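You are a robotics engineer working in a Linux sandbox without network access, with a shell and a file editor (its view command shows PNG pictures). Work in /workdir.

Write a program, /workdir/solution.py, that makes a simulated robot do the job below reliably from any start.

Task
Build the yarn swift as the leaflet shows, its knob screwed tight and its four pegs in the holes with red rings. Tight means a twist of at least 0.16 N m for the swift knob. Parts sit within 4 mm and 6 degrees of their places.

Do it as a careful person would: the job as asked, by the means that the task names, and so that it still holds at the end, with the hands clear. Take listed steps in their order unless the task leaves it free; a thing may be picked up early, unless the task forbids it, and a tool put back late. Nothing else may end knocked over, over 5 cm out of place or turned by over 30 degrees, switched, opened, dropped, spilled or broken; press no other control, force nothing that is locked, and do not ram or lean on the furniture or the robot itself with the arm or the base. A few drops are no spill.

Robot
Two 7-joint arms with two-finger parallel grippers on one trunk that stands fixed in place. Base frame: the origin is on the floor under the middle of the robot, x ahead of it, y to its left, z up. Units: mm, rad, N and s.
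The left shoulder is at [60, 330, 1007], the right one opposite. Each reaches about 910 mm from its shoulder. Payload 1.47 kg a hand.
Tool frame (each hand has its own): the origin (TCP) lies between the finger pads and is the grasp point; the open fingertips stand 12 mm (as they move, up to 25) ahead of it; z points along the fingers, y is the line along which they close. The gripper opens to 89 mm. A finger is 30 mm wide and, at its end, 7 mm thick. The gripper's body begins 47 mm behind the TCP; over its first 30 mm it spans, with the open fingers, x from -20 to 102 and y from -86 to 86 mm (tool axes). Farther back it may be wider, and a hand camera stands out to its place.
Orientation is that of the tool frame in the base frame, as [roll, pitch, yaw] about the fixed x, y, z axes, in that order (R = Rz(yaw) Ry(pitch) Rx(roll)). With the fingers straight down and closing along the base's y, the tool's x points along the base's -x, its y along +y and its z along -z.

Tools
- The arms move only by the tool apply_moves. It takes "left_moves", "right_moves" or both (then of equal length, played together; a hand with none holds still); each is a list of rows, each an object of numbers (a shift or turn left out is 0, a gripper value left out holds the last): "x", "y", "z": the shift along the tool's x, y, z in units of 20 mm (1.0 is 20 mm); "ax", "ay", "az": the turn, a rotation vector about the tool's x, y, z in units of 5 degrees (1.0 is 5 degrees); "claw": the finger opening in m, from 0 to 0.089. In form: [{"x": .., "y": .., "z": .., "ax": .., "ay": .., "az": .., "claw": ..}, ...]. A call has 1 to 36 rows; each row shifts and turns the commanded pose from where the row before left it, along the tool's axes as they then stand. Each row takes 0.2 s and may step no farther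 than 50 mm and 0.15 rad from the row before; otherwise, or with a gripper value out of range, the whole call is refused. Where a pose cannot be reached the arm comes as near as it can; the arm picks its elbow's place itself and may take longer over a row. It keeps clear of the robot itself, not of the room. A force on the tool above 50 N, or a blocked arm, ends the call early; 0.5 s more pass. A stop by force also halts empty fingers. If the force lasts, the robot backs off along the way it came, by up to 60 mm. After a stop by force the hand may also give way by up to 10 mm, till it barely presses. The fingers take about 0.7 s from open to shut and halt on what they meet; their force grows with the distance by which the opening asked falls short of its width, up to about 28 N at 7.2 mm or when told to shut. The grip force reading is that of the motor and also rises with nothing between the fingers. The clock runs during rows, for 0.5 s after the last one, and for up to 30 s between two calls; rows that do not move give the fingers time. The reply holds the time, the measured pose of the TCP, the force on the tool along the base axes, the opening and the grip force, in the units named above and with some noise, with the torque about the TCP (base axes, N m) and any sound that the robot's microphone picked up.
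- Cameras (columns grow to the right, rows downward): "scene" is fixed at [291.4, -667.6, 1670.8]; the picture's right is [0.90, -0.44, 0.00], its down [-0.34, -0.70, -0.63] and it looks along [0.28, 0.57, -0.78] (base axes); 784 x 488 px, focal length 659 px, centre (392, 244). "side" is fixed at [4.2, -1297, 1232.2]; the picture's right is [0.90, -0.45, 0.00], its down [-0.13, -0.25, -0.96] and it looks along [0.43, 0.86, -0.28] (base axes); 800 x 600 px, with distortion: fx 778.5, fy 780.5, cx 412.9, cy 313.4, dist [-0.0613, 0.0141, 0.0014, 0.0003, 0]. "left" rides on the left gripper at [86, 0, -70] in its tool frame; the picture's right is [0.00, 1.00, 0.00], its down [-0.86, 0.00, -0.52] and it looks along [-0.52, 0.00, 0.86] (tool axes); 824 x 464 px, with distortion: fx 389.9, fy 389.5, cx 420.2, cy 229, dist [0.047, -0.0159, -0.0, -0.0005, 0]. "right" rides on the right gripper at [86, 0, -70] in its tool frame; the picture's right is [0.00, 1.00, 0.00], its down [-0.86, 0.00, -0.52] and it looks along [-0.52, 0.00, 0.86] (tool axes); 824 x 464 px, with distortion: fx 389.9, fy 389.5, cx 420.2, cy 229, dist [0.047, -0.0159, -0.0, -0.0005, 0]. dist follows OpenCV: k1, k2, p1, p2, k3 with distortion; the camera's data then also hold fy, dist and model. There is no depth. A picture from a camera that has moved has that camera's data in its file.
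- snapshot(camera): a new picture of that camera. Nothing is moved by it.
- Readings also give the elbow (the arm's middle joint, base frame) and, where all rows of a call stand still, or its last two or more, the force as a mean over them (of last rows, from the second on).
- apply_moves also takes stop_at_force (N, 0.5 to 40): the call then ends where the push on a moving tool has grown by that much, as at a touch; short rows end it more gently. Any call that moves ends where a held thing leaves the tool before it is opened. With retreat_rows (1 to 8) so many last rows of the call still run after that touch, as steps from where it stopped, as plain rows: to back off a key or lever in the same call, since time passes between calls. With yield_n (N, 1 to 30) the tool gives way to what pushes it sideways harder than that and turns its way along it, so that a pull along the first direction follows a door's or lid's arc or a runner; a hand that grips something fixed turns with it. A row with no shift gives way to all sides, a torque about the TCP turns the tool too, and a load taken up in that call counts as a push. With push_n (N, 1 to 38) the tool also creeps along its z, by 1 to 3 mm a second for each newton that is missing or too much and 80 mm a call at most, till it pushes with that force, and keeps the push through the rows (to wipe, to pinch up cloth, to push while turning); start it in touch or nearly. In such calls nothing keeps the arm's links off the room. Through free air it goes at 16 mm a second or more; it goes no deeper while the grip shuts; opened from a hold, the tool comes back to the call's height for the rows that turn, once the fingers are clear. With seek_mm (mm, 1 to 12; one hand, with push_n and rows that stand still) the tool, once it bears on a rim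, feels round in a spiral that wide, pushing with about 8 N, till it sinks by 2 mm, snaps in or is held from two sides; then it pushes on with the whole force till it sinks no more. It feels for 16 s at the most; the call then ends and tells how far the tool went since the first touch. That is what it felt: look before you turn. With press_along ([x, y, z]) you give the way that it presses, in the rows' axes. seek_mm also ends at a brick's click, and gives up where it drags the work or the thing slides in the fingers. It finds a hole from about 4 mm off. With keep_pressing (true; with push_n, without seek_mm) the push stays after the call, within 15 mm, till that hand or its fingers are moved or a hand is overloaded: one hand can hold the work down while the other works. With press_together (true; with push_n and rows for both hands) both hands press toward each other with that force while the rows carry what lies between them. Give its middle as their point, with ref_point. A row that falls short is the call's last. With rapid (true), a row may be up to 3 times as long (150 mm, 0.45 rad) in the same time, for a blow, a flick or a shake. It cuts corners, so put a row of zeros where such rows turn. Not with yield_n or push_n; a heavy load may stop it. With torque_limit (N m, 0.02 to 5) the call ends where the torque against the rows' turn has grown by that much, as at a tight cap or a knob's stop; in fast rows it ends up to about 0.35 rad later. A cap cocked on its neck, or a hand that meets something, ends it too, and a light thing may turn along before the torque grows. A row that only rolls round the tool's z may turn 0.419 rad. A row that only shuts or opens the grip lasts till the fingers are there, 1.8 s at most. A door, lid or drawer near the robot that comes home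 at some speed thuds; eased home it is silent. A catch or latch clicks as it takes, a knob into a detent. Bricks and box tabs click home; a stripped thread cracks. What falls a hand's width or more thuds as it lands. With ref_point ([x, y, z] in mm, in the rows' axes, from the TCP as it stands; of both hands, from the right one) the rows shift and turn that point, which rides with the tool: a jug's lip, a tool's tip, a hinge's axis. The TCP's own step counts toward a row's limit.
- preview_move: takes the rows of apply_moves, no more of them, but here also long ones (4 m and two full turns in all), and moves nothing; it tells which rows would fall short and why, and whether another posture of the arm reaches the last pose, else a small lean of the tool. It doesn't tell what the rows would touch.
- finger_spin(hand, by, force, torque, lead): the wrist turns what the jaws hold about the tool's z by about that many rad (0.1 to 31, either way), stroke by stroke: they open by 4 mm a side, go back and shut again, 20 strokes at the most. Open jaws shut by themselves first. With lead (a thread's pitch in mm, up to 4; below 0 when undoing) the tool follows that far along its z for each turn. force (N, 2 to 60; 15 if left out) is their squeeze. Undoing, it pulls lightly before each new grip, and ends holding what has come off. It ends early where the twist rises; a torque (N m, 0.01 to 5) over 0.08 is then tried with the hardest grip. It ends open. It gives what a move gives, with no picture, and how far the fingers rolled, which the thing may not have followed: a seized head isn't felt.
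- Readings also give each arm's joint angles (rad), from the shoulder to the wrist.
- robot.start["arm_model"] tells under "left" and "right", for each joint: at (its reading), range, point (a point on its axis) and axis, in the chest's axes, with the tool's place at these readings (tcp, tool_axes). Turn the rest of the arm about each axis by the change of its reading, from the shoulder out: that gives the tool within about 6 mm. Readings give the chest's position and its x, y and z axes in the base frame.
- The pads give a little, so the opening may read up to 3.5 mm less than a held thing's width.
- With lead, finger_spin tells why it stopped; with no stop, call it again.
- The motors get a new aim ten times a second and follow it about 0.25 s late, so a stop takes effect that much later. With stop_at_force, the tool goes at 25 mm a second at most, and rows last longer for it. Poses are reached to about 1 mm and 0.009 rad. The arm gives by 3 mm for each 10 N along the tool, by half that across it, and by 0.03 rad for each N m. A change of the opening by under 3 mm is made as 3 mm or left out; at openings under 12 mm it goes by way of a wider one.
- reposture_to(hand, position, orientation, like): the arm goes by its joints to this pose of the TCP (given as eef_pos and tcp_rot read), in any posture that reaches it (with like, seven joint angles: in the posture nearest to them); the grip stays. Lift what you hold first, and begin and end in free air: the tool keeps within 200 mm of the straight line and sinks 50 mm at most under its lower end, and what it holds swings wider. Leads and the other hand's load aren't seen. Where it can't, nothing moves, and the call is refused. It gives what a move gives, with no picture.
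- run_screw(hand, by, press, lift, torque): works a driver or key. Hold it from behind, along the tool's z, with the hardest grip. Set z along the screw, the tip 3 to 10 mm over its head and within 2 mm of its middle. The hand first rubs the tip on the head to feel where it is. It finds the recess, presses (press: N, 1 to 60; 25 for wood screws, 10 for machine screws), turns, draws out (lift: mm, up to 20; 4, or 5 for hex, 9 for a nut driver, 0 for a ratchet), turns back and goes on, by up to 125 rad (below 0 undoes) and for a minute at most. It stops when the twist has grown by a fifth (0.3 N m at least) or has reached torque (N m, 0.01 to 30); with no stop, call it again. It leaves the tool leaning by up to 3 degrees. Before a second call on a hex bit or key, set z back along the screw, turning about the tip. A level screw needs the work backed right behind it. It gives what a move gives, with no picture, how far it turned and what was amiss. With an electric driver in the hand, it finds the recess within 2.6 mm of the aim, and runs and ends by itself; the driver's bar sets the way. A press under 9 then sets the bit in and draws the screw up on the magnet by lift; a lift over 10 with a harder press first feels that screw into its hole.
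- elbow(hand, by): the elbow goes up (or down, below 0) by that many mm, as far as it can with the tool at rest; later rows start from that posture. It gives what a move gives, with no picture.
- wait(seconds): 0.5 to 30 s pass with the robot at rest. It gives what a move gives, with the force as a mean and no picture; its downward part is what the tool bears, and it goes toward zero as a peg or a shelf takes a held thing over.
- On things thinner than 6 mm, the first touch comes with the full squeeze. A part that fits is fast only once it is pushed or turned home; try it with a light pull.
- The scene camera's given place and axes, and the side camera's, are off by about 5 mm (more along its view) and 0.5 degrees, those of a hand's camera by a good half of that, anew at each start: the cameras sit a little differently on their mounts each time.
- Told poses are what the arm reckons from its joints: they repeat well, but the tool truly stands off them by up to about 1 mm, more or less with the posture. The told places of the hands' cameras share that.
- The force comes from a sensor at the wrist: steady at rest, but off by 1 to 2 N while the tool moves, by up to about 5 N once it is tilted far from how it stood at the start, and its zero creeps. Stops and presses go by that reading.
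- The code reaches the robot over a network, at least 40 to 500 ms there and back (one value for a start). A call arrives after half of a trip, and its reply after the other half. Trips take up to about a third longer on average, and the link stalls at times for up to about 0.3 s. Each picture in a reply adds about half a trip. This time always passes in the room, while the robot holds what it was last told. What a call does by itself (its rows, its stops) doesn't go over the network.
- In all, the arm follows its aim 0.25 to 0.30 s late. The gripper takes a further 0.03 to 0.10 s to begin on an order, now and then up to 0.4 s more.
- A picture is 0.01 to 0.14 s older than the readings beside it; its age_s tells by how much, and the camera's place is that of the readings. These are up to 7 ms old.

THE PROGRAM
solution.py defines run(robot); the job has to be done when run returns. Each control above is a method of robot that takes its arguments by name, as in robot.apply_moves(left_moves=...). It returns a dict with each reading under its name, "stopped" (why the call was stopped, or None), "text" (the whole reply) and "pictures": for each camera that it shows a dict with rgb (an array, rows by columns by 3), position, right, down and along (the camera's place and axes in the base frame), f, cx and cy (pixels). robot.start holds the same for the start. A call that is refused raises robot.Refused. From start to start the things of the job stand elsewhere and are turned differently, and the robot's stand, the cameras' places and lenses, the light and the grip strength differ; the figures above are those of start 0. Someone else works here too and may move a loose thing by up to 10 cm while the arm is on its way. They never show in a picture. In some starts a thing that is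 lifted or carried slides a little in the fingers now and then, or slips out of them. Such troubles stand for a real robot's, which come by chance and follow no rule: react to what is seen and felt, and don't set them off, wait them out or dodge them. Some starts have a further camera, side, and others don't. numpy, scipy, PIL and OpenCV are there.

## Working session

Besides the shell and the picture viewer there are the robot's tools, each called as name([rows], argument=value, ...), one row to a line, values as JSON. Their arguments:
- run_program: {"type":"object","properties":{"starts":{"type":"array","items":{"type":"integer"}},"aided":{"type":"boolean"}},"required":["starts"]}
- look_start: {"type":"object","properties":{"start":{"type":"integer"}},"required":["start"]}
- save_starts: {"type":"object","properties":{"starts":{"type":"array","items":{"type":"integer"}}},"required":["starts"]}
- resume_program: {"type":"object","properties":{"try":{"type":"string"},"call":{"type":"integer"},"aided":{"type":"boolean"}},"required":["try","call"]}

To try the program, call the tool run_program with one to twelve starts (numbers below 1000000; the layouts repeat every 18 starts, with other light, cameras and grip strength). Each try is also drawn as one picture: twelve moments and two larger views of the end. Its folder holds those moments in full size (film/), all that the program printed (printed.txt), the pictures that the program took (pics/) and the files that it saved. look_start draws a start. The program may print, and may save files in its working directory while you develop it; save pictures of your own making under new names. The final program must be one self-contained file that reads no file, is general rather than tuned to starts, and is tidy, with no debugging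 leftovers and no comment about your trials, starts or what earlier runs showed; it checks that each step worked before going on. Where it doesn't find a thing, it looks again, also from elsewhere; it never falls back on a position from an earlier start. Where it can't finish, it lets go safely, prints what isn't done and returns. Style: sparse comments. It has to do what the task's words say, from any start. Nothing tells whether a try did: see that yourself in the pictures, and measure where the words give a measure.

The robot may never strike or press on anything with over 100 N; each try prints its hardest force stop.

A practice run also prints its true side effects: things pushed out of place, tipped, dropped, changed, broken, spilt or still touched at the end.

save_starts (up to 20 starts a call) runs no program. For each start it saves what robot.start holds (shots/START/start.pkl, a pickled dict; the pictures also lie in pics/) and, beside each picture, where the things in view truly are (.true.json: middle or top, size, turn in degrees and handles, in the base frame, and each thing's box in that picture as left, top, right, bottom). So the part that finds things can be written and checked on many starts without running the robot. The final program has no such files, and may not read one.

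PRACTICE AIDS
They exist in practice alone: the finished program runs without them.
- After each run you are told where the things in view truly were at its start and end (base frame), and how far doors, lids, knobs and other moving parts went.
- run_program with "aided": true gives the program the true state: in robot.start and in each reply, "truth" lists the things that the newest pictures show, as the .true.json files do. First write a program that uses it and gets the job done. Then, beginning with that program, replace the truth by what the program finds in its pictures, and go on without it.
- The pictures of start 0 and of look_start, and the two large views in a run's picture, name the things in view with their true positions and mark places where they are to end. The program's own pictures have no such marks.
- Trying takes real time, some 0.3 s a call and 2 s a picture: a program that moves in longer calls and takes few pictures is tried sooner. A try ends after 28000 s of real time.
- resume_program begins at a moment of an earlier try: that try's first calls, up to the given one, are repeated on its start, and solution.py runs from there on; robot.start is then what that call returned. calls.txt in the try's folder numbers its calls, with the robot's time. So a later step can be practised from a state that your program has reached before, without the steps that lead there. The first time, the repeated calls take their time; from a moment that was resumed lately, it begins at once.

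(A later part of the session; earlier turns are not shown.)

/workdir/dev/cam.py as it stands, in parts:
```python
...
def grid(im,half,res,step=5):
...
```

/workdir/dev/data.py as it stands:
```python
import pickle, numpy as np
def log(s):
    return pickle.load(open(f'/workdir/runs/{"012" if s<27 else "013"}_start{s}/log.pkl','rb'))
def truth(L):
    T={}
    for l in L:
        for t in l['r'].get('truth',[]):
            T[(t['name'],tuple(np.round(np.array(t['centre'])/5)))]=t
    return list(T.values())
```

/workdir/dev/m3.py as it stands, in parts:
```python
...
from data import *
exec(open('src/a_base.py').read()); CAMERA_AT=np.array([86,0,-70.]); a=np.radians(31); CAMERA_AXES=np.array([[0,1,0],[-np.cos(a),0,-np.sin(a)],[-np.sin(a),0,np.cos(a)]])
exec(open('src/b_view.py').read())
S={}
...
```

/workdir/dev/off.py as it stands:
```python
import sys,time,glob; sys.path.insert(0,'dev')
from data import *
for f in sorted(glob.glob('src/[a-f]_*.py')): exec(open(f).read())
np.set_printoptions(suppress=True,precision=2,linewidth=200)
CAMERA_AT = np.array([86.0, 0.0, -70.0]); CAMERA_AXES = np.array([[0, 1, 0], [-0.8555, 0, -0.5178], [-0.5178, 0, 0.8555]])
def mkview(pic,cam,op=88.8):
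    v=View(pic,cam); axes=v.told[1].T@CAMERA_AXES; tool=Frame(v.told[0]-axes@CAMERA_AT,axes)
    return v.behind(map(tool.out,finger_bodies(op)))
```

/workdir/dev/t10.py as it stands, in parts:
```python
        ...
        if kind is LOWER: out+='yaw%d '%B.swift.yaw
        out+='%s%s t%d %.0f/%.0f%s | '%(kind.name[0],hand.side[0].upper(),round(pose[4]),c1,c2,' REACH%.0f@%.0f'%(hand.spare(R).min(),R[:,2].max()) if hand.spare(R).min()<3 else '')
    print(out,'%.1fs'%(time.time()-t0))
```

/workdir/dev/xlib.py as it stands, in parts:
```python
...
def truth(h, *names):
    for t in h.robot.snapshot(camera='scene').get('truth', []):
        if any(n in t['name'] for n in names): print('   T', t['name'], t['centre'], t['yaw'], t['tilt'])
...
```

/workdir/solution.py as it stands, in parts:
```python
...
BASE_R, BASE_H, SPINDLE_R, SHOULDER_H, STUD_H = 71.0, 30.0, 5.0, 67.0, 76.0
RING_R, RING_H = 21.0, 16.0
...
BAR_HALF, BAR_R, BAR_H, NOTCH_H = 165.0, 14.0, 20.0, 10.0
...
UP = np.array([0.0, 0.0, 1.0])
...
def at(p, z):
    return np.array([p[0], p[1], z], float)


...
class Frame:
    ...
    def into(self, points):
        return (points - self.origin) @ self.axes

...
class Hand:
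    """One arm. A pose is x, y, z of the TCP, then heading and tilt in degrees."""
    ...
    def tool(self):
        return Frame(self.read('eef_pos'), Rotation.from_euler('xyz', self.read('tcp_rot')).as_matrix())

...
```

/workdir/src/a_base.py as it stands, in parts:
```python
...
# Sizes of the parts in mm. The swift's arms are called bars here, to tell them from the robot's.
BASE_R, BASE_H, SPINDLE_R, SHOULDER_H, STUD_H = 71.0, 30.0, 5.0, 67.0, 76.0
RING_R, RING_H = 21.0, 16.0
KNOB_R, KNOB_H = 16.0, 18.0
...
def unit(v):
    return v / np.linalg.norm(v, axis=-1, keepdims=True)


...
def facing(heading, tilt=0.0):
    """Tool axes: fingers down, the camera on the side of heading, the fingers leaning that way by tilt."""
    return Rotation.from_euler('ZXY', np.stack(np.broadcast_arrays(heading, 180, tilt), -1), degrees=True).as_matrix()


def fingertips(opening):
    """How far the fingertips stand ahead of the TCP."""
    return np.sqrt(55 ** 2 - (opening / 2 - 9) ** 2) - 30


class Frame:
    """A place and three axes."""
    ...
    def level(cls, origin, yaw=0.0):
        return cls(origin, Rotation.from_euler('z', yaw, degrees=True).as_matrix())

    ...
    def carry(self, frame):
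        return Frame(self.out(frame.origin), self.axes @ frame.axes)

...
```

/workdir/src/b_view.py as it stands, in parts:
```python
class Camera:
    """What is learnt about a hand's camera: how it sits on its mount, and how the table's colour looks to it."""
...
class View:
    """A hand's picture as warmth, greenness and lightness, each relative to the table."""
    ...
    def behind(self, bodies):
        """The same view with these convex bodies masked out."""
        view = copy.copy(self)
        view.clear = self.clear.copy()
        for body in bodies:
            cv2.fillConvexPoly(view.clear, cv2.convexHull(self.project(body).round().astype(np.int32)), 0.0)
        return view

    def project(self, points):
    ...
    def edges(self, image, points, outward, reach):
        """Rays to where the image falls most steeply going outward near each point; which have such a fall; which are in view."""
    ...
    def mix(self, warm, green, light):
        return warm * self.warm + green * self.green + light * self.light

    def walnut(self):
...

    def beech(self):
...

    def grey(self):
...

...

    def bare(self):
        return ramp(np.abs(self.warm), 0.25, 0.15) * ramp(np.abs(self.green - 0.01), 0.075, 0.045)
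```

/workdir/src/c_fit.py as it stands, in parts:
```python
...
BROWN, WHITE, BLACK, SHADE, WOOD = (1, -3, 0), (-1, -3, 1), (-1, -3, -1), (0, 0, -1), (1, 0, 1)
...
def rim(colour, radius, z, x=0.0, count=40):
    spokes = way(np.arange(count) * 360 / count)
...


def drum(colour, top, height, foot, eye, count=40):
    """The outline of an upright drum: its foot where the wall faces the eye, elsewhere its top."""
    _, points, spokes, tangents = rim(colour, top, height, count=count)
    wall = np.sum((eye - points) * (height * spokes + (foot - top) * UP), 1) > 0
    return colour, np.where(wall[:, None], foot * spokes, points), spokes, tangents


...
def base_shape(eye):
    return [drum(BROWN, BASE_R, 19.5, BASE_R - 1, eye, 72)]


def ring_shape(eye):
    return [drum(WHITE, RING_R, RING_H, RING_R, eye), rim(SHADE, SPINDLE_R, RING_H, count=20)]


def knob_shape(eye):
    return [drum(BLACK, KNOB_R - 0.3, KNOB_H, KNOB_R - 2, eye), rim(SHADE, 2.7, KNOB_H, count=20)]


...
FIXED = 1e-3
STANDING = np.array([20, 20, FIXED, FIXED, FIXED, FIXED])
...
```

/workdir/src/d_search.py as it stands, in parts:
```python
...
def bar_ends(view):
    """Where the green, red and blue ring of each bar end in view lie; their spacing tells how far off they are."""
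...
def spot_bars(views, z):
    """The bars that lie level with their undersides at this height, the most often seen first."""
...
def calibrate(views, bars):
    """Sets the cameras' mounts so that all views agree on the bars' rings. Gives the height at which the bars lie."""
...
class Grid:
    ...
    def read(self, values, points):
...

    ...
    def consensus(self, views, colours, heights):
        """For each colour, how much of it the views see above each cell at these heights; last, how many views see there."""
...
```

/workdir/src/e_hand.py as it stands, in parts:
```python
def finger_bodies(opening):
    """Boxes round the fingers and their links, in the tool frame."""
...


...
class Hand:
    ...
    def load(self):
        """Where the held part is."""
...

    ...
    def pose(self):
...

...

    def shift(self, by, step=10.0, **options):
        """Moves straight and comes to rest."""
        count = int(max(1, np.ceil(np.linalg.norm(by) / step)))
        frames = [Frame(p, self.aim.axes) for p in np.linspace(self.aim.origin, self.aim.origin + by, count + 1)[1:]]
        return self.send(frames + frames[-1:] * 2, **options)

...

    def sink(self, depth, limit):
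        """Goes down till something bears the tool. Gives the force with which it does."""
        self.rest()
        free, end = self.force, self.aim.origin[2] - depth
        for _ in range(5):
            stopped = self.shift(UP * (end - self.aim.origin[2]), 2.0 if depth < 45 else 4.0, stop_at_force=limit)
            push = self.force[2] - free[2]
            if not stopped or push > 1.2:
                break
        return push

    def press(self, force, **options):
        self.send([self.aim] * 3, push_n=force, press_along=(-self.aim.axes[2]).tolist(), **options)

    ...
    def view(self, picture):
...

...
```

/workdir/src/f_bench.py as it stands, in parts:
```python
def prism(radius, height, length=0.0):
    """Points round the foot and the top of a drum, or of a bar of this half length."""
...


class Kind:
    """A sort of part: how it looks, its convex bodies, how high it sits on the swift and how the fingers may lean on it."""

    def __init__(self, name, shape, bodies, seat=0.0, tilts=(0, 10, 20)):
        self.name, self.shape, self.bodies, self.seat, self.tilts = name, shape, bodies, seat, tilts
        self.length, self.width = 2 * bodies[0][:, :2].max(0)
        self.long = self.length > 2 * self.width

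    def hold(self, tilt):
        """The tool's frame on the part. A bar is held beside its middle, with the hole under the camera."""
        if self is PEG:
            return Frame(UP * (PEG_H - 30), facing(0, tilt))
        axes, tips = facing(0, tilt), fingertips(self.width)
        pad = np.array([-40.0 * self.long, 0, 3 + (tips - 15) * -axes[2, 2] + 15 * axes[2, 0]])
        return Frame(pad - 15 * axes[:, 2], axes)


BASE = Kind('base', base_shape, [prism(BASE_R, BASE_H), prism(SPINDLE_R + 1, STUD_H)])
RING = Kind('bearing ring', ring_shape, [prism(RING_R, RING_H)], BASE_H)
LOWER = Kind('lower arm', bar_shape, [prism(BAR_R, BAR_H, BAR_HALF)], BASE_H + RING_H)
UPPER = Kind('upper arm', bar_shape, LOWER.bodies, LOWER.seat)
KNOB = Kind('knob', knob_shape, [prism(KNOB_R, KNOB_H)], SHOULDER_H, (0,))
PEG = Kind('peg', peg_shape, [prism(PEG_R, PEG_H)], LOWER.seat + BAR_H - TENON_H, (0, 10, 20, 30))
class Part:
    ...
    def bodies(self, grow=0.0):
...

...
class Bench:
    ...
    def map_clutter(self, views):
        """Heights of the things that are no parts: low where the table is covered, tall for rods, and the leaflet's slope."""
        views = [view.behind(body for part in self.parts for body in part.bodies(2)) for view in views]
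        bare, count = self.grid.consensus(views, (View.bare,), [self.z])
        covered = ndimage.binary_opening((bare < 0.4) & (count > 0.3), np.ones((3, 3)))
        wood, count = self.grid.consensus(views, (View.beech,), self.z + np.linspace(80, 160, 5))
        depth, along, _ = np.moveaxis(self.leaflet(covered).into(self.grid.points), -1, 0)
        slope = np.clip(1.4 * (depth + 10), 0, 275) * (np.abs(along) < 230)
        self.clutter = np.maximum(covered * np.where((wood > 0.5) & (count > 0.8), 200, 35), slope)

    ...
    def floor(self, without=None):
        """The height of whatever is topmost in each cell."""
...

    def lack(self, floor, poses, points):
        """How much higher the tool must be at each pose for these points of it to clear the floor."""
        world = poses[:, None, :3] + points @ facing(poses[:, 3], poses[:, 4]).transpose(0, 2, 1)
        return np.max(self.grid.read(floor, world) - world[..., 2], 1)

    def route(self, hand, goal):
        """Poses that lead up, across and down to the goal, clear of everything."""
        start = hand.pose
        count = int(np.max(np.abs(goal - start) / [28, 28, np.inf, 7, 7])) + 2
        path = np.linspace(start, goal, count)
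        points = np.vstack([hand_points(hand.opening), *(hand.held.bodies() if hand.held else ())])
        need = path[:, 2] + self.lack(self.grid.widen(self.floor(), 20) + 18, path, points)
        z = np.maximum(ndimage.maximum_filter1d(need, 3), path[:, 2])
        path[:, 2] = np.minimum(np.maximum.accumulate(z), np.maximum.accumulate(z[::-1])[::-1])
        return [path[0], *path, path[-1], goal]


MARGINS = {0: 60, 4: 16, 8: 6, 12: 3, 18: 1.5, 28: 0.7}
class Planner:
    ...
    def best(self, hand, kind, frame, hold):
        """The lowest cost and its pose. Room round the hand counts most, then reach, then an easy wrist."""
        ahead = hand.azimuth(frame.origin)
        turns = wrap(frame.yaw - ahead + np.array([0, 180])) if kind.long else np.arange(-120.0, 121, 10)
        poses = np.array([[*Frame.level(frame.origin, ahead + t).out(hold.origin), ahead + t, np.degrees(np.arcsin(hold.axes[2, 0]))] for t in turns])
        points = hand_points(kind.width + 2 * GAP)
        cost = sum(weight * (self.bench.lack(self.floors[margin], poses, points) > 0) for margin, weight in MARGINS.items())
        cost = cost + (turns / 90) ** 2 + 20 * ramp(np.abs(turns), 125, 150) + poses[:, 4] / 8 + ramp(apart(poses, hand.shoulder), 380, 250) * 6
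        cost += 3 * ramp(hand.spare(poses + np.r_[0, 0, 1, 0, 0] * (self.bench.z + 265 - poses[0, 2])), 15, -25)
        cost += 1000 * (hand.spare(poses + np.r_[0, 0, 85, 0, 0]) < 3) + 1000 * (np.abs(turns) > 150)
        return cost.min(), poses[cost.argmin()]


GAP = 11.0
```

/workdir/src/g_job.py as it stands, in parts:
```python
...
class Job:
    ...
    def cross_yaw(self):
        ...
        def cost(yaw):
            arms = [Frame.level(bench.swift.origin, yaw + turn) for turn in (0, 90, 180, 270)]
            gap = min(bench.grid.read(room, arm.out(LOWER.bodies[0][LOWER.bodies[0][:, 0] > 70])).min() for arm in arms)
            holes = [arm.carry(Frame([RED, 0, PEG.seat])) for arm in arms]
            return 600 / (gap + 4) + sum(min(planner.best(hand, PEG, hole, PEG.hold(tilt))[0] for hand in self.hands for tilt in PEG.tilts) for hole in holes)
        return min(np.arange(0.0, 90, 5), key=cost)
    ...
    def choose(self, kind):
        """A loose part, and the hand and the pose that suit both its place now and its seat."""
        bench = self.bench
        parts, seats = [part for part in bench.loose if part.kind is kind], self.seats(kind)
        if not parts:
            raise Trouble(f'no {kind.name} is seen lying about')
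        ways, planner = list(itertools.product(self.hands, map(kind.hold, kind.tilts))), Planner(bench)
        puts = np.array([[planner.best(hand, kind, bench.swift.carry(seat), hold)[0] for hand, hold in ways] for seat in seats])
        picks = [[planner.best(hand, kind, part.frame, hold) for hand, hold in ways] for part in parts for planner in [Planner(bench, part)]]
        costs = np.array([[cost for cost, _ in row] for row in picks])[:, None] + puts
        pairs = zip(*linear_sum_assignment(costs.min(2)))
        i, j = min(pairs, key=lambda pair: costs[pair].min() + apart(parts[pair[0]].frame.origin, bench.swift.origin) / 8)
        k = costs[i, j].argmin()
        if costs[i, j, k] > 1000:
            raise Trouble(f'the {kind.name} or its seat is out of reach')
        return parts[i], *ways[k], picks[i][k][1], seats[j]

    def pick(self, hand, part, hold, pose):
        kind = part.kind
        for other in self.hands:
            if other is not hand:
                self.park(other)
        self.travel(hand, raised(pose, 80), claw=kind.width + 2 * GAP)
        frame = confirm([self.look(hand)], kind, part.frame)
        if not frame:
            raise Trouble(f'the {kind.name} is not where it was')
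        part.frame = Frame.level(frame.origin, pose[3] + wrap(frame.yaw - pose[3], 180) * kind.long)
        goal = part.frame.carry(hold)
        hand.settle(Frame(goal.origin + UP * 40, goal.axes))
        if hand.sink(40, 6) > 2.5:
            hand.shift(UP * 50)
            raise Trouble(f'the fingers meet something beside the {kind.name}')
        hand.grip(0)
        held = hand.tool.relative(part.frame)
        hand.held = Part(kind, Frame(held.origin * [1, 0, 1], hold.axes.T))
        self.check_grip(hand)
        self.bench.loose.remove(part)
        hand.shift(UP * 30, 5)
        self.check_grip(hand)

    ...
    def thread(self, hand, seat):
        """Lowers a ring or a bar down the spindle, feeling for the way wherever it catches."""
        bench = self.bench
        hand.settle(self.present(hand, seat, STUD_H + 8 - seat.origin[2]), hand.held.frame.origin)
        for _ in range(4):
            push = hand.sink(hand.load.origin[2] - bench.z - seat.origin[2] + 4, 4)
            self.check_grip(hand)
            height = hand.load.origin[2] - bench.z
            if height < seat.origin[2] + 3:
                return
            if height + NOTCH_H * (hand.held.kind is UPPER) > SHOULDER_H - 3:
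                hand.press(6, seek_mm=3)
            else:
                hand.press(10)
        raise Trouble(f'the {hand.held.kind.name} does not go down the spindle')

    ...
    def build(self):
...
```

```bash
cd /workdir; python3 - <<'EOF'
p='src/b_view.py'; s=open(p).read()
s=s.replace("    def bare(self):","""    def thing(self):
        return np.max([self.walnut(), self.beech(), self.grey()], 0)

    def bare(self):""")
open(p,'w').write(s)
p='src/f_bench.py'; s=open(p).read()
s=s.replace("""        bare, count = self.grid.consensus(views, (View.bare,), [self.z])
        covered = ndimage.binary_opening((bare < 0.4) & (count > 0.3), np.ones((3, 3)))
""","""        bare, thing, count = self.grid.consensus(views, (View.bare, View.thing), [self.z])
        covered = (bare < 0.4) & (count > 0.3)
        low = ndimage.binary_opening(covered & (thing > 0.4), np.ones((3, 3)))
""")
s=s.replace("np.maximum(covered * np.where(","np.maximum(low * np.where(")
a=s.index("class Kind:"); b=s.index("BASE = Kind")
s=s[:a]+'''class Kind:
    """A sort of part: how it looks, its convex bodies, how high it sits on the swift and how it may be held."""

    def __init__(self, name, shape, bodies, seat=0.0, tilts=(0, 10, 20), offsets=(0,)):
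        self.name, self.shape, self.bodies, self.seat = name, shape, bodies, seat
        length, self.width, height = np.ptp(bodies[0], axis=0)
        self.long = length > 2 * self.width
        self.holds = [self.hold(tilt, offset, height) for tilt in tilts for offset in offsets]

    def hold(self, tilt, offset, height):
        """The tool's frame on the part: high up on a peg, else with the fingertips just above its underside."""
        axes = facing(0, tilt)
        if height > 50:
            return Frame(UP * (height - 30), axes)
        pad = np.array([-offset, 0, 3 - (fingertips(self.width) - 15) * axes[2, 2] + 15 * axes[2, 0]])
        return Frame(pad - 15 * axes[:, 2], axes)


'''+s[b:]
s=s.replace("[prism(BAR_R, BAR_H, BAR_HALF)], BASE_H + RING_H)","[prism(BAR_R, BAR_H, BAR_HALF)], BASE_H + RING_H, offsets=(40, 55, 70, -40))")
s=s.replace("LOWER.bodies, LOWER.seat)","LOWER.bodies, LOWER.seat, offsets=(40, 55, 70, -40))")
s=s.replace('''        """How much higher the tool must be at each pose for these points of it to clear the floor."""''','''        """How much higher the tool must be at each pose for each of these points of it to clear the floor."""''')
s=s.replace("return np.max(self.grid.read(floor, world) - world[..., 2], 1)","return self.grid.read(floor, world) - world[..., 2]")
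s=s.replace("+ 18, path, points)","+ 18, path, points).max(1)")
s=s.replace("""        cost = sum(weight * (self.bench.lack(self.floors[margin], poses, points) > 0) for margin, weight in MARGINS.items())
        cost = cost + (turns""","""        hits = {margin: np.sum(self.bench.lack(floor, poses, points) > 0, 1) for margin, floor in self.floors.items()}
        cost = 4 * hits[0] + sum(weight * (hits[margin] > 0) for margin, weight in MARGINS.items())
        cost += kind.long * min(abs(hold.origin[0] + 40) / 7, 7)
        cost += (turns""")
s=s.replace("GAP = 11.0","GAP = 7.0")
open(p,'w').write(s)
p='src/g_job.py'; s=open(p).read()
s=s.replace("planner.best(hand, PEG, hole, PEG.hold(tilt))[0] for hand in self.hands for tilt in PEG.tilts","planner.best(hand, PEG, hole, hold)[0] for hand in self.hands for hold in PEG.holds")
s=s.replace("map(kind.hold, kind.tilts)","kind.holds")
open(p,'w').write(s)
p='dev/t10.py'; s=open(p).read()
s=s.replace("round(pose[4]),c1","round(pose[4]),' o%d'%-hold.origin[0] if kind.long else '',c1").replace("t%d %.0f","t%d%s %.0f")
open(p,'w').write(s)
EOF
python3 dev/t8.py >/dev/null; python3 dev/t10.py
```

```text
0: bR t0 0/1 | yaw40 lL t0 o40 0/1 | uR t0 o55 3/3 | kR t0 1/2 | pL t0 0/0 | pR t0 0/0 | pR t10 1/2 | pL t20 2/2 |  1.3s
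1: bL t0 0/1 | yaw50 lL t0 o40 1/1 | uR t0 o55 2/3 | kL t0 3/1 | pR t0 0/0 | pR t0 0/0 | pR t0 2/0 | pR t0 3/0 |  1.3s
2: bR t0 1/1 | yaw35 lL t0 o40 0/1 | uR t0 o55 2/3 | kR t0 0/1 | pR t0 0/0 | pL t20 2/3 | pL t0 1/0 | pL t0 0/0 |  1.2s
3: bR t0 0/1 | yaw25 lL t0 o40 0/1 | uR t0 o55 3/3 | kL t0 1/1 | pL t0 0/0 | pR t0 0/1 | pL t0 0/0 | pR t30 9/4 |  1.2s
4: bR t0 0/1 | yaw50 lR t20 o75 13/8 | uR t20 o75 19/9 | kR t0 6/1 | pL t0 0/0 | pR t0 0/0 | pR t0 0/0 | pR t10 2/1 |  1.2s
5: bL t0 0/1 | yaw35 lL t0 o40 2/1 | uR t0 o55 3/3 | kR t0 1/1 | pR t0 1/0 | pL t0 0/0 | pR t0 0/0 | pL t10 1/1 |  1.2s
6: bL t0 1/1 | yaw50 lL t0 o40 0/1 | uR t0 o55 3/3 | kR t0 1/1 | pR t0 0/0 | pR t0 4/0 | pL t0 0/0 | pL t0 0/0 |  1.2s
7: bL t0 0/1 | yaw45 lL t0 o40 5/1 | uR t0 o55 3/3 | kR t0 27/1 | pL t0 0/0 | pL t0 0/2 | pR t0 0/0 | pR t0 0/0 |  1.2s
8: bR t0 1/1 | yaw25 lL t0 o40 0/1 | uR t0 o55 2/3 | kR t0 0/1 | pR t0 0/0 | pL t0 0/0 | pR t0 0/0 | pR t0 0/0 |  1.2s
9: bR t0 1/1 | yaw40 lL t0 o40 0/1 | uR t0 o55 2/3 | kL t0 0/1 | pR t0 0/0 | pR t0 0/0 | pL t0 0/0 | pL t10 1/1 |  1.2s
10: bR t0 0/1 | yaw45 lR t0 o40 2/1 | uR t0 o55 2/3 | kR t0 0/1 | pR t0 0/0 | pR t10 1/1 | pL t0 0/0 | pR t20 3/2 |  1.2s
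11: bL t0 0/1 | yaw70 lL t0 o40 1/1 | uR t0 o55 2/3 | kL t0 1/1 | pR t0 1/0 | pR t0 0/0 | pR t0 0/0 | pL t0 0/0 |  1.2s
12: bL t0 0/1 | yaw25 lL t0 o40 0/1 | uR t0 o55 2/3 | kL t0 0/1 | pL t0 0/0 | pR t0 0/0 | pL t0 1/0 | pR t0 3/1 |  1.2s
13: bL t0 1/1 | yaw55 lL t0 o-40 8/8 | uR t0 o55 2/3 | kR t0 2/1 | pR t0 0/0 | pL t0 1/0 | pL t0 0/0 | pR t0 1/0 |  1.2s
14: bR t0 0/1 | yaw40 lL t0 o40 0/1 | uR t0 o55 2/3 | kR t0 0/1 | pL t0 0/0 | pR t0 0/0 | pR t0 0/0 | pL t10 3/2 |  1.2s
15: bR t0 0/1 | yaw40 lL t0 o40 0/1 | uR t0 o40 1/11 | kR t0 0/1 | pR t0 0/0 | pR t0 0/0 | pL t0 0/0 | pL t0 0/0 |  1.2s
16: bL t10 1/2 | yaw55 lL t0 o40 11/1 | uR t0 o55 3/3 | kR t0 0/3 | pR t0 0/0 | pL t10 1/2 | pL t0 0/0 | pR t20 2/3 |  1.2s
17: bL t0 0/1 | yaw35 lL t0 o40 0/1 | uR t10 o72 7/8 | kR t0 5/1 | pR t0 0/0 | pL t0 0/0 | pR t0 0/0 | pL t0 0/0 |  1.2s<string>:62: RuntimeWarning: invalid value encountered in sqrt
<string>:62: RuntimeWarning: invalid value encountered in sqrt
```

```bash
cd /workdir; sed -i 's/offsets=(40, 55, 70, -40)/offsets=(45, 60, 75, -45)/; s/abs(hold.origin\[0\] + 40)/abs(hold.origin[0] + 45)/; s/prism(SPINDLE_R + 1, STUD_H)\])/prism(SPINDLE_R + 1, STUD_H)], tilts=())/' src/f_bench.py
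cat > dev/trace.py <<'EOF'


# ---- development trace ----
import pickle, sys
np.set_printoptions(suppress=True, precision=1, linewidth=250)
LOG = open('trace.txt', 'w')
STATE = dict(calls=0, pics=0, looks=[])
def log(*a): print(*a, file=LOG, flush=True)
class Spy:
    def __init__(self, robot): self.r = robot; self.start = robot.start; self.Refused = robot.Refused; self.truth = []
    def __getattr__(self, name):
        def call(**k):
            out = getattr(self.r, name)(**k); STATE['calls'] += 1
            if 'truth' in out and name == 'snapshot': self.truth = out['truth']
            if name == 'snapshot': STATE['pics'] += 1; STATE['pic'] = out['pictures'][k['camera']]
            if name in ('apply_moves', 'finger_spin'):
                side = k.get('hand') or ('left' if 'left_moves' in k else 'right')
                opts = {a: b for a, b in k.items() if not a.endswith('moves') and a not in ('press_along', 'hand')}
                extra = [l for l in out['text'].split('\n') if not l.startswith(('left_', 'right_', 'chest', 't:', 'stopped')) and l.strip()]
                log('  #%d %.0fs %s' % (STATE['calls'], out['t'], side[0]), np.array(out[side + '_eef_pos']), 'F', np.array(out.get(side + '_mean force', out[side + '_contact_force'])), 'op', out[side + '_opening'], opts or '', (out['stopped'] or '')[:110], ' | '.join(extra)[:260])
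            return out
        return call
def traced(cls, name):
    inner = getattr(cls, name)
    def outer(self, *a, **k):
        log(f'> {name}', *[getattr(x, 'side', None) or getattr(x, 'name', None) or '' for x in a], '(after call %d)' % STATE['calls'])
        return inner(self, *a, **k)
    setattr(cls, name, outer)
for n in ('survey', 'add', 'pick', 'present', 'let_go'): traced(Job, n)
_look = Hand.look
def look(self):
    v = _look(self); T = self.robot.truth
    STATE['looks'].append(dict(pic={k: x for k, x in STATE['pic'].items() if k != 'rgb'}, side=self.side, call=STATE['calls'], tool=(self.tool.origin, self.tool.axes), opening=self.opening, mount=self.camera.mount, table=self.camera.table, truth=T,
        held=self.held and (self.held.kind.name, self.held.frame.origin, self.held.frame.axes), z=JOB.bench.z, swift=JOB.bench.swift and (JOB.bench.swift.origin, JOB.bench.swift.yaw)))
    note = ''
    if self.held and T:
        c = self.load.out(UP * self.held.kind.bodies[0][:, 2].max() / 2); t = min(T, key=lambda t: np.linalg.norm(t['centre'] - c))
        note = f"held {t['name']} off(tool) {(t['centre'] - c) @ self.tool.axes} tilt {t['tilt']}"
    log('  pic', STATE['pics'], 'call', STATE['calls'], note)
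    return v
Hand.look = look
_fit = fit
def fit(views, shape, frame, slack, reach):
    out = _fit(views, shape, frame, slack, reach)
    if getattr(shape, '__name__', '').endswith('shape'): log('    fit', shape.__name__, len(views), out[0].origin, '%.1f' % out[0].yaw, 'moved', frame.into(out[0].origin), 'lean %.1f' % out[0].lean, '%d/%d' % out[1:])
    return out
_print = print
def print(*a, **k):
    _print(*a, **k)
    if 'file' not in k: _print('!!', *a, file=LOG, flush=True)
def run(robot):
    global JOB
    JOB = Job(Spy(robot))
    try: JOB.build()
    finally: pickle.dump(STATE['looks'], open('looks.pkl', 'wb'))
EOF
cat > dev/build.sh <<'EOF'
#!/bin/bash
# build.sh [tail.py] : sources + optional development tail -> solution.py
cd /workdir; for f in src/[a-z]_*.py; do cat $f; [ $f != "$(ls src/[a-z]_*.py | tail -1)" ] && printf '\n\n'; done | cat -s > solution.py
python3 - <<'PY'
import re
s=open('/workdir/solution.py').read()
s=re.sub(r'\n\n+((?:#[^\n]*\n)*(?:def|class) )',r'\n\n\n\1',s)
s=re.sub(r'(\n    [^\n]*)\n\n([A-Z#])',r'\1\n\n\n\2',s)
open('/workdir/solution.py','w').write(s)
PY
[ -n "$1" ] && cat "$@" >> solution.py; python3 -m py_compile solution.py
EOF
dev/build.sh dev/trace.py
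```

```text
(no output)
```

run_program(starts=[36], aided=true)

```text
start 36: the program ran to its end; ended at 300 s after 160 calls; force stops 0; side effects: swift lower is still touched; picture: runs/020_start36/film.png
truly, at the start (base frame, mm): swift base middle [671.0, -42.0, 758.0], turned -115.0 degrees; bearing ring middle [459.0, -164.0, 728.0], turned 111.0 degrees; lower swift arm middle [602.0, 215.0, 730.0], turned -2.0 degrees; upper swift arm middle [631.0, -356.0, 730.0], turned -7.0 degrees; swift peg middle [649.0, 114.0, 783.0], turned -73.0 degrees; swift peg middle [711.0, 133.0, 783.0], turned -73.0 degrees; swift peg middle [642.0, -233.0, 783.0], turned -72.0 degrees; swift peg middle [703.0, -213.0, 783.0], turned -72.0 degrees; swift knob middle [539.0, -22.0, 729.0], turned 76.0 degrees; peg block middle [680.0, 123.0, 732.0], turned -73.0 degrees; peg block middle [672.0, -223.0, 732.0], turned -72.0 degrees
truly, at the end (base frame, mm): swift base middle [671.0, -42.0, 758.0], turned -115.0 degrees; bearing ring middle [671.0, -42.0, 758.0], turned 114.0 degrees; lower swift arm middle [446.0, 480.0, 1021.0], turned 0.0 degrees; upper swift arm middle [631.0, -356.0, 730.0], turned -7.0 degrees; swift peg middle [649.0, 114.0, 783.0], turned -73.0 degrees; swift peg middle [711.0, 133.0, 783.0], turned -73.0 degrees; swift peg middle [642.0, -233.0, 783.0], turned -72.0 degrees; swift peg middle [703.0, -213.0, 783.0], turned -72.0 degrees; swift knob middle [539.0, -22.0, 729.0], turned 76.0 degrees; braiding stand top middle [530.0, -505.0, 743.0], turned -90.0 degrees; rest block middle [530.0, -505.0, 727.0], turned -90.0 degrees; braiding stand leg middle [680.0, -471.0, 821.0], turned -90.0 degrees; braiding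 stand leg middle [680.0, -539.0, 821.0], turned -90.0 degrees; large counterweight middle [465.0, -680.0, 726.0], turned -90.0 degrees; braiding stand leg middle [740.0, -471.0, 821.0], turned -90.0 degrees; braiding stand leg middle [740.0, -539.0, 821.0], turned -90.0 degrees
Trouble: the swift is not where it was.
Trouble: the swift is not where it was.
Trouble: the swift is not where it was.
Trouble: the swift is not where it was.
```

```bash
cd /workdir; sed -n '/> add/,$p' runs/020_start36/trace.txt | head -62 | cut -c1-330; ls runs/020_start36/pics | head -50 | tr '\n' ' '
```

```text
> add bearing ring (after call 42)
> pick right    (after call 42)
  #43 80s r [ 458.9 -163.   826.3] F [0.4 0.2 0. ] op 55.9   right joints allow a turn about the tool's z of: [2.967, -3.142]
  pic 13 call 45 
    fit ring_shape 1 [ 459.1 -164.4  720.8] -0.0 moved [ 0.5 -0.2 -0. ] lean 0.0 59/60
  #46 82s r [ 459.5 -164.   787.1] F [ 0.2 -0.   0.1] op 55.9   right joints allow a turn about the tool's z of: [3.142, -3.84]
  #47 83s r [ 459.5 -164.   787.2] F [-0.1 -0.1  0.2] op 55.9   right joints allow a turn about the tool's z of: [3.142, -3.84]
  #49 90s r [ 459.5 -163.5  746.8] F [0.1 0.1 0.2] op 55.9 {'stop_at_force': 6}  right joints allow a turn about the tool's z of: [3.84, -3.84]
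  #50 91s r [ 459.5 -163.5  746.9] F [0.1 0.  0.3] op 42.1   right joints allow a turn about the tool's z of: [3.84, -3.84]
  #51 94s r [ 459.6 -163.9  776.7] F [ 0.  -0.  -0.2] op 42.1   right joints allow a turn about the tool's z of: [3.142, -3.84]
> present right   (after call 51)
  #52 97s r [671.2 -40.  850.2] F [0.3 0.1 0.2] op 42.1   right joints allow a turn about the tool's z of: [3.316, -3.316]
  pic 14 call 54 held bearing ring off(tool) [0.1 0.7 1.2] tilt 0
    fit base_shape 1 [672.5 -41.7 720.8] -0.0 moved [ 1.7  0.4 -0. ] lean 0.0 38/51
  #55 99s r [673.1 -39.6 830.3] F [ 0.1  0.2 -0.2] op 42.1   right joints allow a turn about the tool's z of: [3.316, -3.316]
  #56 100s r [673.2 -40.9 830.4] F [-0.1 -0.  -0.1] op 42.1   right joints allow a turn about the tool's z of: [3.316, -3.316]
  #58 103s r [673.4 -41.1 813.8] F [0.3 0.  0.7] op 42.1 {'stop_at_force': 4} stopped in row 6 (right hand): the force on the tool changed by as much as was asked; the commanded pose now l right joints allow a turn about the tool's z of: [3.316, -3.316]
  #59 104s r [673.4 -41.1 813.8] F [0.4 0.  0.4] op 42.1 {'stop_at_force': 4} stopped in row 2 (right hand): the force on the tool changed by as much as was asked; the commanded pose now l right joints allow a turn about the tool's z of: [3.316, -3.316]
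  #60 106s r [673.3 -41.2 813.8] F [0.2 0.1 0.4] op 42.1 {'stop_at_force': 4} stopped in row 3 (right hand): the force on the tool changed by as much as was asked; the commanded pose now l right joints allow a turn about the tool's z of: [3.316, -3.316]
  #61 107s r [673.2 -41.2 813.8] F [0.2 0.1 0.6] op 42.1 {'stop_at_force': 4} stopped in row 3 (right hand): the force on the tool changed by as much as was asked; the commanded pose now l right joints allow a turn about the tool's z of: [3.316, -3.316]
  #62 108s r [673.2 -41.2 813.7] F [0.4 0.1 0.4] op 42.1 {'stop_at_force': 4} stopped in row 3 (right hand): the force on the tool changed by as much as was asked; the commanded pose now l right joints allow a turn about the tool's z of: [3.316, -3.316]
  #63 114s r [671.  -41.6 776.8] F [-0.8 -0.4  3. ] op 42.1 {'push_n': 6, 'seek_mm': 3} stopped in row 3 (right hand): it sank and bears again, or is held from two sides; the commanded pose is now t right joints allow a turn about the tool's z of: [3.316, -3.491] | the right tool went since the first touch: [-1.9, -0.3, -36.8]
  #65 116s r [671.  -41.6 776.8] F [ 0.  -0.2  0.8] op 42.1 {'stop_at_force': 4} stopped in row 3 (right hand): the force on the tool changed by as much as was asked; the commanded pose now l right joints allow a turn about the tool's z of: [3.316, -3.491]
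  #66 117s r [671.  -41.6 776.8] F [-0.3 -0.2  0.6] op 42.1 {'stop_at_force': 4} stopped in row 3 (right hand): the force on the tool changed by as much as was asked; the commanded pose now l right joints allow a turn about the tool's z of: [3.316, -3.491]
  #67 118s r [670.9 -41.6 776.8] F [-0.3 -0.4  0.8] op 42.1 {'stop_at_force': 4} stopped in row 3 (right hand): the force on the tool changed by as much as was asked; the commanded pose now l right joints allow a turn about the tool's z of: [3.316, -3.491]
  #68 120s r [670.8 -41.6 776.8] F [-0.2 -0.2  0.8] op 42.1 {'stop_at_force': 4} stopped in row 3 (right hand): the force on the tool changed by as much as was asked; the commanded pose now l right joints allow a turn about the tool's z of: [3.316, -3.491]
  #69 121s r [670.8 -41.6 776.8] F [0.2 0.1 0.7] op 42.1 {'stop_at_force': 4} stopped in row 3 (right hand): the force on the tool changed by as much as was asked; the commanded pose now l right joints allow a turn about the tool's z of: [3.316, -3.491]
> let_go right bearing ring (after call 69)
  #70 122s r [670.8 -41.6 776.7] F [ 0.1 -0.1  0.5] op 55.9   right joints allow a turn about the tool's z of: [3.316, -3.491]
  #71 124s r [671.1 -41.2 846.6] F [ 0.1 -0.1  0.4] op 55.9   right joints allow a turn about the tool's z of: [3.316, -3.316]
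  pic 15 call 73 
    fit base_shape 1 [672.6 -41.6 720.8] 90.0 moved [ 0.1 -0.1 -0. ] lean 0.0 52/67
    fit ring_shape 1 [671.  -41.8 750.8] 180.0 moved [ 1.6  0.2 -0. ] lean 0.0 44/60
> add lower arm (after call 73)
> pick left    (after call 73)
  #74 131s r [ 400.  -480.3 1039.5] F [-0.3 -0.3  0.3] op 55.9   right joints allow a turn about the tool's z of: [3.665, -3.84]
  #75 135s l [557.1 216.9 827.3] F [-0.1 -0.   0.1] op 42.4   left joints allow a turn about the tool's z of: [3.316, -3.491]
  pic 16 call 77 
    fit bar_shape 1 [601.6 215.2 720.8] 178.4 moved [ 0.3  0.3 -0. ] lean 0.0 42/72
  #78 138s l [557.  217.7 788. ] F [-0.2 -0.1 -0.1] op 42.4   left joints allow a turn about the tool's z of: [3.84, -3.491]
  #79 139s l [557.3 216.1 788.1] F [-0.6  0.2  0.3] op 42.4   left joints allow a turn about the tool's z of: [3.84, -3.491]
  #80 140s l [557.3 216.1 788.1] F [-0.6  0.2  0.3] op 42.4   left joints allow a turn about the tool's z of: [3.84, -3.491]
  #82 146s l [556.6 215.8 747.9] F [-0.4  0.4  0.3] op 42.4 {'stop_at_force': 6}  left joints allow a turn about the tool's z of: [4.014, -3.491]
  #83 147s l [556.7 215.8 748. ] F [-0.4  0.5  0.5] op 28.1   left joints allow a turn about the tool's z of: [4.014, -3.491]
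  #84 150s l [556.8 215.9 778.4] F [-0.4  0.4 -0.8] op 28.1   left joints allow a turn about the tool's z of: [3.84, -3.491]
> present left   (after call 84)
  #85 153s l [643.1  -7.3 851.4] F [-0.2  0.2 -1. ] op 28.1   left joints allow a turn about the tool's z of: [2.967, -3.665]
  pic 17 call 87 held lower swift arm off(tool) [0.5 0.2 1. ] tilt 0
    fit base_shape 1 [672.6 -41.6 720.8] 130.0 moved [0. 0. 0.] lean 0.0 0/0
!! Trouble: the swift is not where it was.
> survey (after call 87)
  #88 159s l [ 399.4  478.9 1038.9] F [-0.5  0.7 -0.9] op 28.1   left joints allow a turn about the tool's z of: [3.84, -3.491]
  #89 164s l [ 479.5   39.  1018.6] F [-0.4 -0.4 -0.3] op 28.1   left joints allow a turn about the tool's z of: [3.84, -2.269]
  pic 18 call 91 held lower swift arm off(tool) [1.3 0.3 0.8] tilt 20
  #92 168s l [ 659.4   38.7 1018.3] F [ 0.  -0.4  0.3] op 28.1   left joints allow a turn about the tool's z of: [4.014, -2.443]
  pic 19 call 94 held lower swift arm off(tool) [ 0.9 -0.3  1.4] tilt 31
  #95 172s l [ 539.6  269.  1019.4] F [-0.8 -0.4 -0.3] op 28.1   left joints allow a turn about the tool's z of: [4.014, -3.665]
  pic 20 call 97 held lower swift arm off(tool) [0.7 0.1 1.1] tilt 31
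  #98 177s l [ 399.6  478.8 1039.3] F [-0.9  0.5 -0.7] op 28.1   left joints allow a turn about the tool's z of: [3.84, -3.491]
  #99 182s r [ 479.7 -150.4 1019.6] F [-0.   0.9  0.1] op 88.8   right joints allow a turn about the tool's z of: [3.316, -3.665]
  pic 21 call 101 
  #102 186s r [ 659.7 -150.3 1019.5] F [0.1 0.9 0.2] op 88.8   right joints allow a turn about the tool's z of: [2.443, -4.014]
000_left.json 000_left.png 000_right.json 000_right.png 000_scene.json 000_scene.png 000_side.json 000_side.png 007_left.json 007_left.png 011_left.json 011_left.png 015_left.json 015_left.png 020_right.json 020_right.png 023_right.json 023_right.png 027_right.json 027_right.png 032_left.json 032_left.png 036_left.json 036_left.png 039_left.json 039_left.png 045_right.json 045_right.png 048_right.json 048_right.png 052_right.json 052_right.png 058_right.json 058_right.png 069_right.json 069_right.png 091_right.json 091_right.png 096_left.json 096_left.png 109_left.json 109_left.png 114_left.json 114_left.png 117_left.json 117_left.png 121_left.json 121_left.png 126_right.json 126_right.png 
```

```bash
cd /workdir; cat >> dev/off.py <<'EOF'
import pickle,os
from PIL import Image
def looks(run):
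    """Views of a traced run."""
    d=glob.glob(f'runs/{run}*')[0]; L=pickle.load(open(d+'/looks.pkl','rb'))
    files=[f for f in sorted(glob.glob(d+'/pics/*.png')) if not os.path.basename(f).startswith('000')]
    assert len(files)==len(L),(len(files),len(L))
    for l,f in zip(L,files): l['file']=f
    return L
KINDS={k.name:k for k in (BASE,RING,LOWER,UPPER,KNOB,PEG)}
def view_of(l,L=None,mask=True):
    cam=Camera(); cam.mount=l['mount'] if L is None else [m['mount'] for m in L if m['side']==l['side']][-1]; cam.table=l['table']
    l['rgb']=np.array(Image.open(l['file']).convert('RGB')); v=View(dict(l['pic'],rgb=l['rgb']),cam); tool=Frame(*l['tool']); v.rgb=l['rgb']
    v=v.behind(map(tool.out,finger_bodies(l['opening'])))
    if mask and l['held']: v=v.behind(Part(KINDS[l['held'][0]],tool.carry(Frame(*l['held'][1:]))).bodies(1.5))
    return v
def draw(v,items,scale=2,crop=None):
    im=cv2.resize((v.rgb[...,::-1]*(0.7+0.3*v.clear[...,None])).astype(np.uint8),None,fx=scale,fy=scale,interpolation=cv2.INTER_CUBIC); pts=[]
    for shape,frame in items:
        for _,p,_,_ in shape(frame.into(v.place)):
            for uv in v.project(frame.out(p)):
                uv=uv*scale+(scale-1)/2; pts.append(uv); cv2.circle(im,tuple(np.round(uv*8).astype(int)),9,(0,255,255),-1,cv2.LINE_AA,3)
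    if crop:
        c=np.clip(np.median(pts,0).astype(int),crop,np.array(im.shape[1::-1])-crop); im=im[c[1]-crop:c[1]+crop,c[0]-crop:c[0]+crop]
    return im
EOF
python3 - <<'EOF'
p='src/b_view.py'; s=open(p).read()
s=s.replace("""            cv2.fillConvexPoly(view.clear, cv2.convexHull(self.project(body).round().astype(np.int32)), 0.0)
""","""            ahead = body[(body - self.place) @ self.axes[2] > 15]
            if len(ahead):
                cv2.fillConvexPoly(view.clear, cv2.convexHull(self.project(ahead).round().astype(np.int32)), 0.0)
""")
open(p,'w').write(s)
EOF
cat > dev/t11.py <<'EOF'
exec(open('dev/off.py').read())
R={}
for s in range(18,36):
    L=log(s); T=truth(L); C={'left':Camera(),'right':Camera()}
    V=[mkview(l['pic'],C[l['cam']]) for tag in ('inner','far','outer','cal') for l in L if l['tag'].startswith(tag)]
    z=np.median([e[1,2] for v in V for e in bar_ends(v)])-BAR_H; z=calibrate(V,spot_bars(V,z)[:2]); R.setdefault('marks',[]).append(z-720)
    for t in T:
        c=Frame.level(at(t['centre'],t['foot_top_z'][0]),t['yaw'])
        for name,shape in {'swift base':[('base',base_shape)],'bearing ring':[('ring',ring_shape),('ringhole',lambda e:[rim(SHADE,5,16,count=20)])],'swift knob':[('knob',knob_shape),('knobhole',lambda e:[rim(SHADE,2.7,18,count=20)])],'swift peg':[('peg',peg_shape)],'upper swift arm':[('uhole',lambda e:[rim(SHADE,5.4,20)]),('umarks',bar_shape)]}.get(t['name'],[]):
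            f,m,n=fit(V,shape,c,np.array([20,20,20,FIXED,FIXED,5]),3); R.setdefault(name,[]).append(f.origin[2]-c.origin[2]-(z-720))
for k,v in R.items(): print(k,'%.2f +- %.2f'%(np.median(v),np.std(v)))
L=looks('020'); l=L[13]; v=view_of(l); cv2.imwrite('v/a.png',draw(v,[(base_shape,Frame([671,-41.8,720]))],2)[100:,300:1400])
EOF
python3 dev/t11.py
```

```text
marks 1.10 +- 0.58
base -1.49 +- 0.69
ring -0.15 +- 0.45
ringhole -0.44 +- 0.41
uhole -0.25 +- 0.42
umarks -0.43 +- 0.14
peg 0.17 +- 0.41
knob -0.63 +- 0.82
knobhole -0.31 +- 0.67
```

View /workdir/v/a.png

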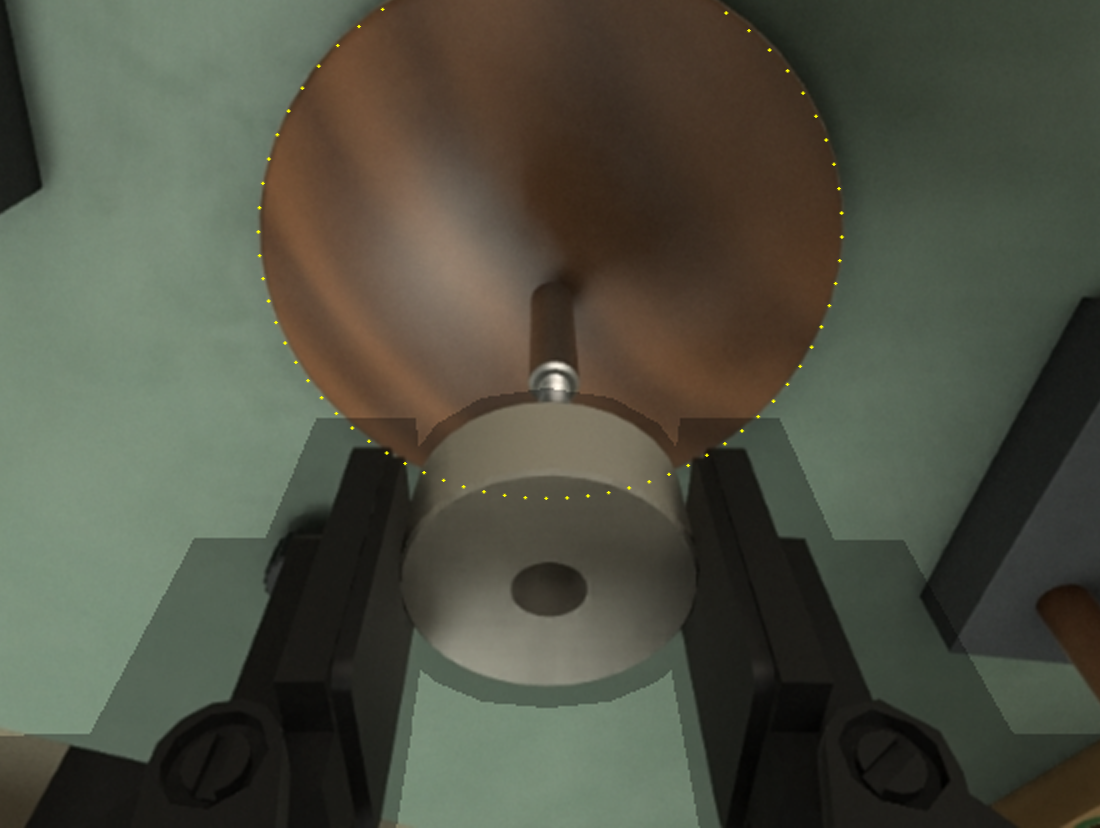

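```bash
cd /workdir; cat > dev/t12.py <<'EOF'
exec(open('dev/off.py').read())
rows=[]
for s in range(18,36):
    L=log(s); T=truth(L); C={'left':Camera(),'right':Camera()}
    V=[mkview(l['pic'],C[l['cam']]) for tag in ('inner','far','outer','cal') for l in L if l['tag'].startswith(tag)]
    z=np.median([e[1,2] for v in V for e in bar_ends(v)])-BAR_H; z=calibrate(V,spot_bars(V,z)[:2])
    t=[t for t in T if t['name']=='swift base'][0]
    f,m,n=fit(V,base_shape,Frame(at(t['centre'],z-0.4)),STANDING,4)
    for v in V:
        eye=f.into(v.place); col,p,o,tg=base_shape(eye)[0]
        rays,good,_=v.edges(v.mix(*col),f.out(p),o,3)
        nrm=unit(np.cross(rays,tg)); nrm*=np.sign(np.sum(nrm*o,1))[:,None]
        ang=np.degrees(np.arcsin(nrm[:,2])); sup=nrm@eye
        rows.append(np.c_[ang,sup][good])
R=np.vstack(rows)
for a in range(-50,61,5):
    k=np.abs(R[:,0]-a)<2.5
    if k.sum()>20:
        c,s=np.cos(np.radians(R[k,0])),np.sin(np.radians(R[k,0]))
        old=np.maximum(71*c+19.5*s,70*c); print(a,k.sum(),'support-old %.2f sd %.2f'%(np.median(R[k,1]-old),1.5*np.median(np.abs(R[k,1]-old-np.median(R[k,1]-old)))))
from scipy.optimize import least_squares
c,s=np.cos(np.radians(R[:,0])),np.sin(np.radians(R[:,0]))
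r=least_squares(lambda q:np.max([q[0]*c+q[1]*s,q[2]*c+q[3]*s,q[4]*c+q[5]*s],0)-R[:,1],[70,0,72,14,68,24],loss='cauchy',f_scale=.4); print(r.x,np.median(np.abs(r.fun)))
r=least_squares(lambda q:np.max([q[0]*c,q[1]*c+q[2]*s],0)-R[:,1],[70,71,19],loss='cauchy',f_scale=.4); print(r.x,np.median(np.abs(r.fun)))
EOF
python3 dev/t12.py
```

```text
-45 122 support-old -1.55 sd 0.63
-40 278 support-old -1.06 sd 0.59
-35 389 support-old -0.76 sd 0.58
-30 448 support-old -0.55 sd 0.58
-25 405 support-old -0.38 sd 0.57
-20 362 support-old -0.11 sd 0.63
-15 404 support-old -0.02 sd 0.75
-10 597 support-old 0.50 sd 0.71
-5 730 support-old 0.98 sd 0.63
0 670 support-old 0.97 sd 0.54
5 611 support-old 0.62 sd 0.49
10 618 support-old 0.26 sd 0.49
15 613 support-old -0.12 sd 0.48
20 585 support-old -0.29 sd 0.46
25 640 support-old -0.50 sd 0.48
30 397 support-old -0.79 sd 0.64
35 303 support-old -0.98 sd 0.53
40 330 support-old -0.99 sd 0.51
45 299 support-old -1.21 sd 0.63
50 227 support-old -1.41 sd 0.60
55 281 support-old -1.27 sd 0.81
60 40 support-old -0.93 sd 0.77
[71.03  3.01 72.01 15.18 71.42 17.39] 0.3702465167866933
[69.64 71.88 16.65] 0.43436846065006307
```

```bash
cd /workdir; python3 - <<'EOF'
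p='src/c_fit.py'; s=open(p).read()
a=s.index("def drum"); b=s.index("def arc")
s=s[:a]+'''def drum(colour, foot, top, eye, count=40):
    """The outline of a drum between two circles (radius, height): its foot where the wall faces the eye, elsewhere its top."""
    _, points, spokes, tangents = rim(colour, *top, count=count)
    wall = np.sum((eye - points) * ((top[1] - foot[1]) * spokes + (foot[0] - top[0]) * UP), 1) > 0
    return colour, np.where(wall[:, None], foot[0] * spokes + foot[1] * UP, points), spokes, tangents


'''+s[b:]
s=s.replace("drum(BROWN, BASE_R, 19.5, BASE_R - 1, eye, 72)","drum(BROWN, (BASE_R - 0.6, 3), (BASE_R, 16.5), eye, 72)")
s=s.replace("drum(WHITE, RING_R, RING_H, RING_R, eye)","drum(WHITE, (RING_R, 0), (RING_R, RING_H), eye)")
s=s.replace("drum(BLACK, KNOB_R - 0.3, KNOB_H, KNOB_R - 2, eye)","drum(BLACK, (KNOB_R - 2, 0), (KNOB_R - 0.3, KNOB_H), eye)")
open(p,'w').write(s)
p='src/a_base.py'; s=open(p).read()
s=s.replace("= 71.0, 30.0","= 71.9, 30.0")
open(p,'w').write(s)
p='src/e_hand.py'; s=open(p).read()
a=s.index("    def sink"); b=s.index("    def press")
s=s[:a]+'''    def sink(self, depth, limit):
        """Goes down by this much unless something bears the tool, and tells whether it does. A stop that does not recur was noise."""
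        end, stops = self.aim.origin[2] - depth, [np.inf]
        while self.shift(UP * (end - self.aim.origin[2]), 2.0, stop_at_force=limit):
            stops.append(self.tool.origin[2])
            if stops[-1] > stops[-2] - 0.7 or 'as much as was asked' not in str(self.reply['stopped']):
                return True
        return False

'''+s[b:]
s=s.replace("""    def shift(self, by, step=10.0, **options):""","""    def shift(self, by, step=15.0, **options):""")
open(p,'w').write(s)
p='src/g_job.py'; s=open(p).read()
s=s.replace("if hand.sink(40, 6) > 2.5:","if hand.sink(40, 6):")
s=s.replace("            push = hand.sink(","            hand.sink(")
open(p,'w').write(s)
p='dev/trace.py'; s=open(p).read()
s=s.replace("and l.strip()]","and l.strip() and 'joints allow' not in l]").replace("(out['stopped'] or '')[:110]","(out['stopped'] or '').replace('the force on the tool changed by as much as was asked','FORCE').replace('stopped in ','').split('; the commanded')[0][:160]")
open(p,'w').write(s)
EOF
dev/build.sh dev/trace.py
```

```text
(no output)
```

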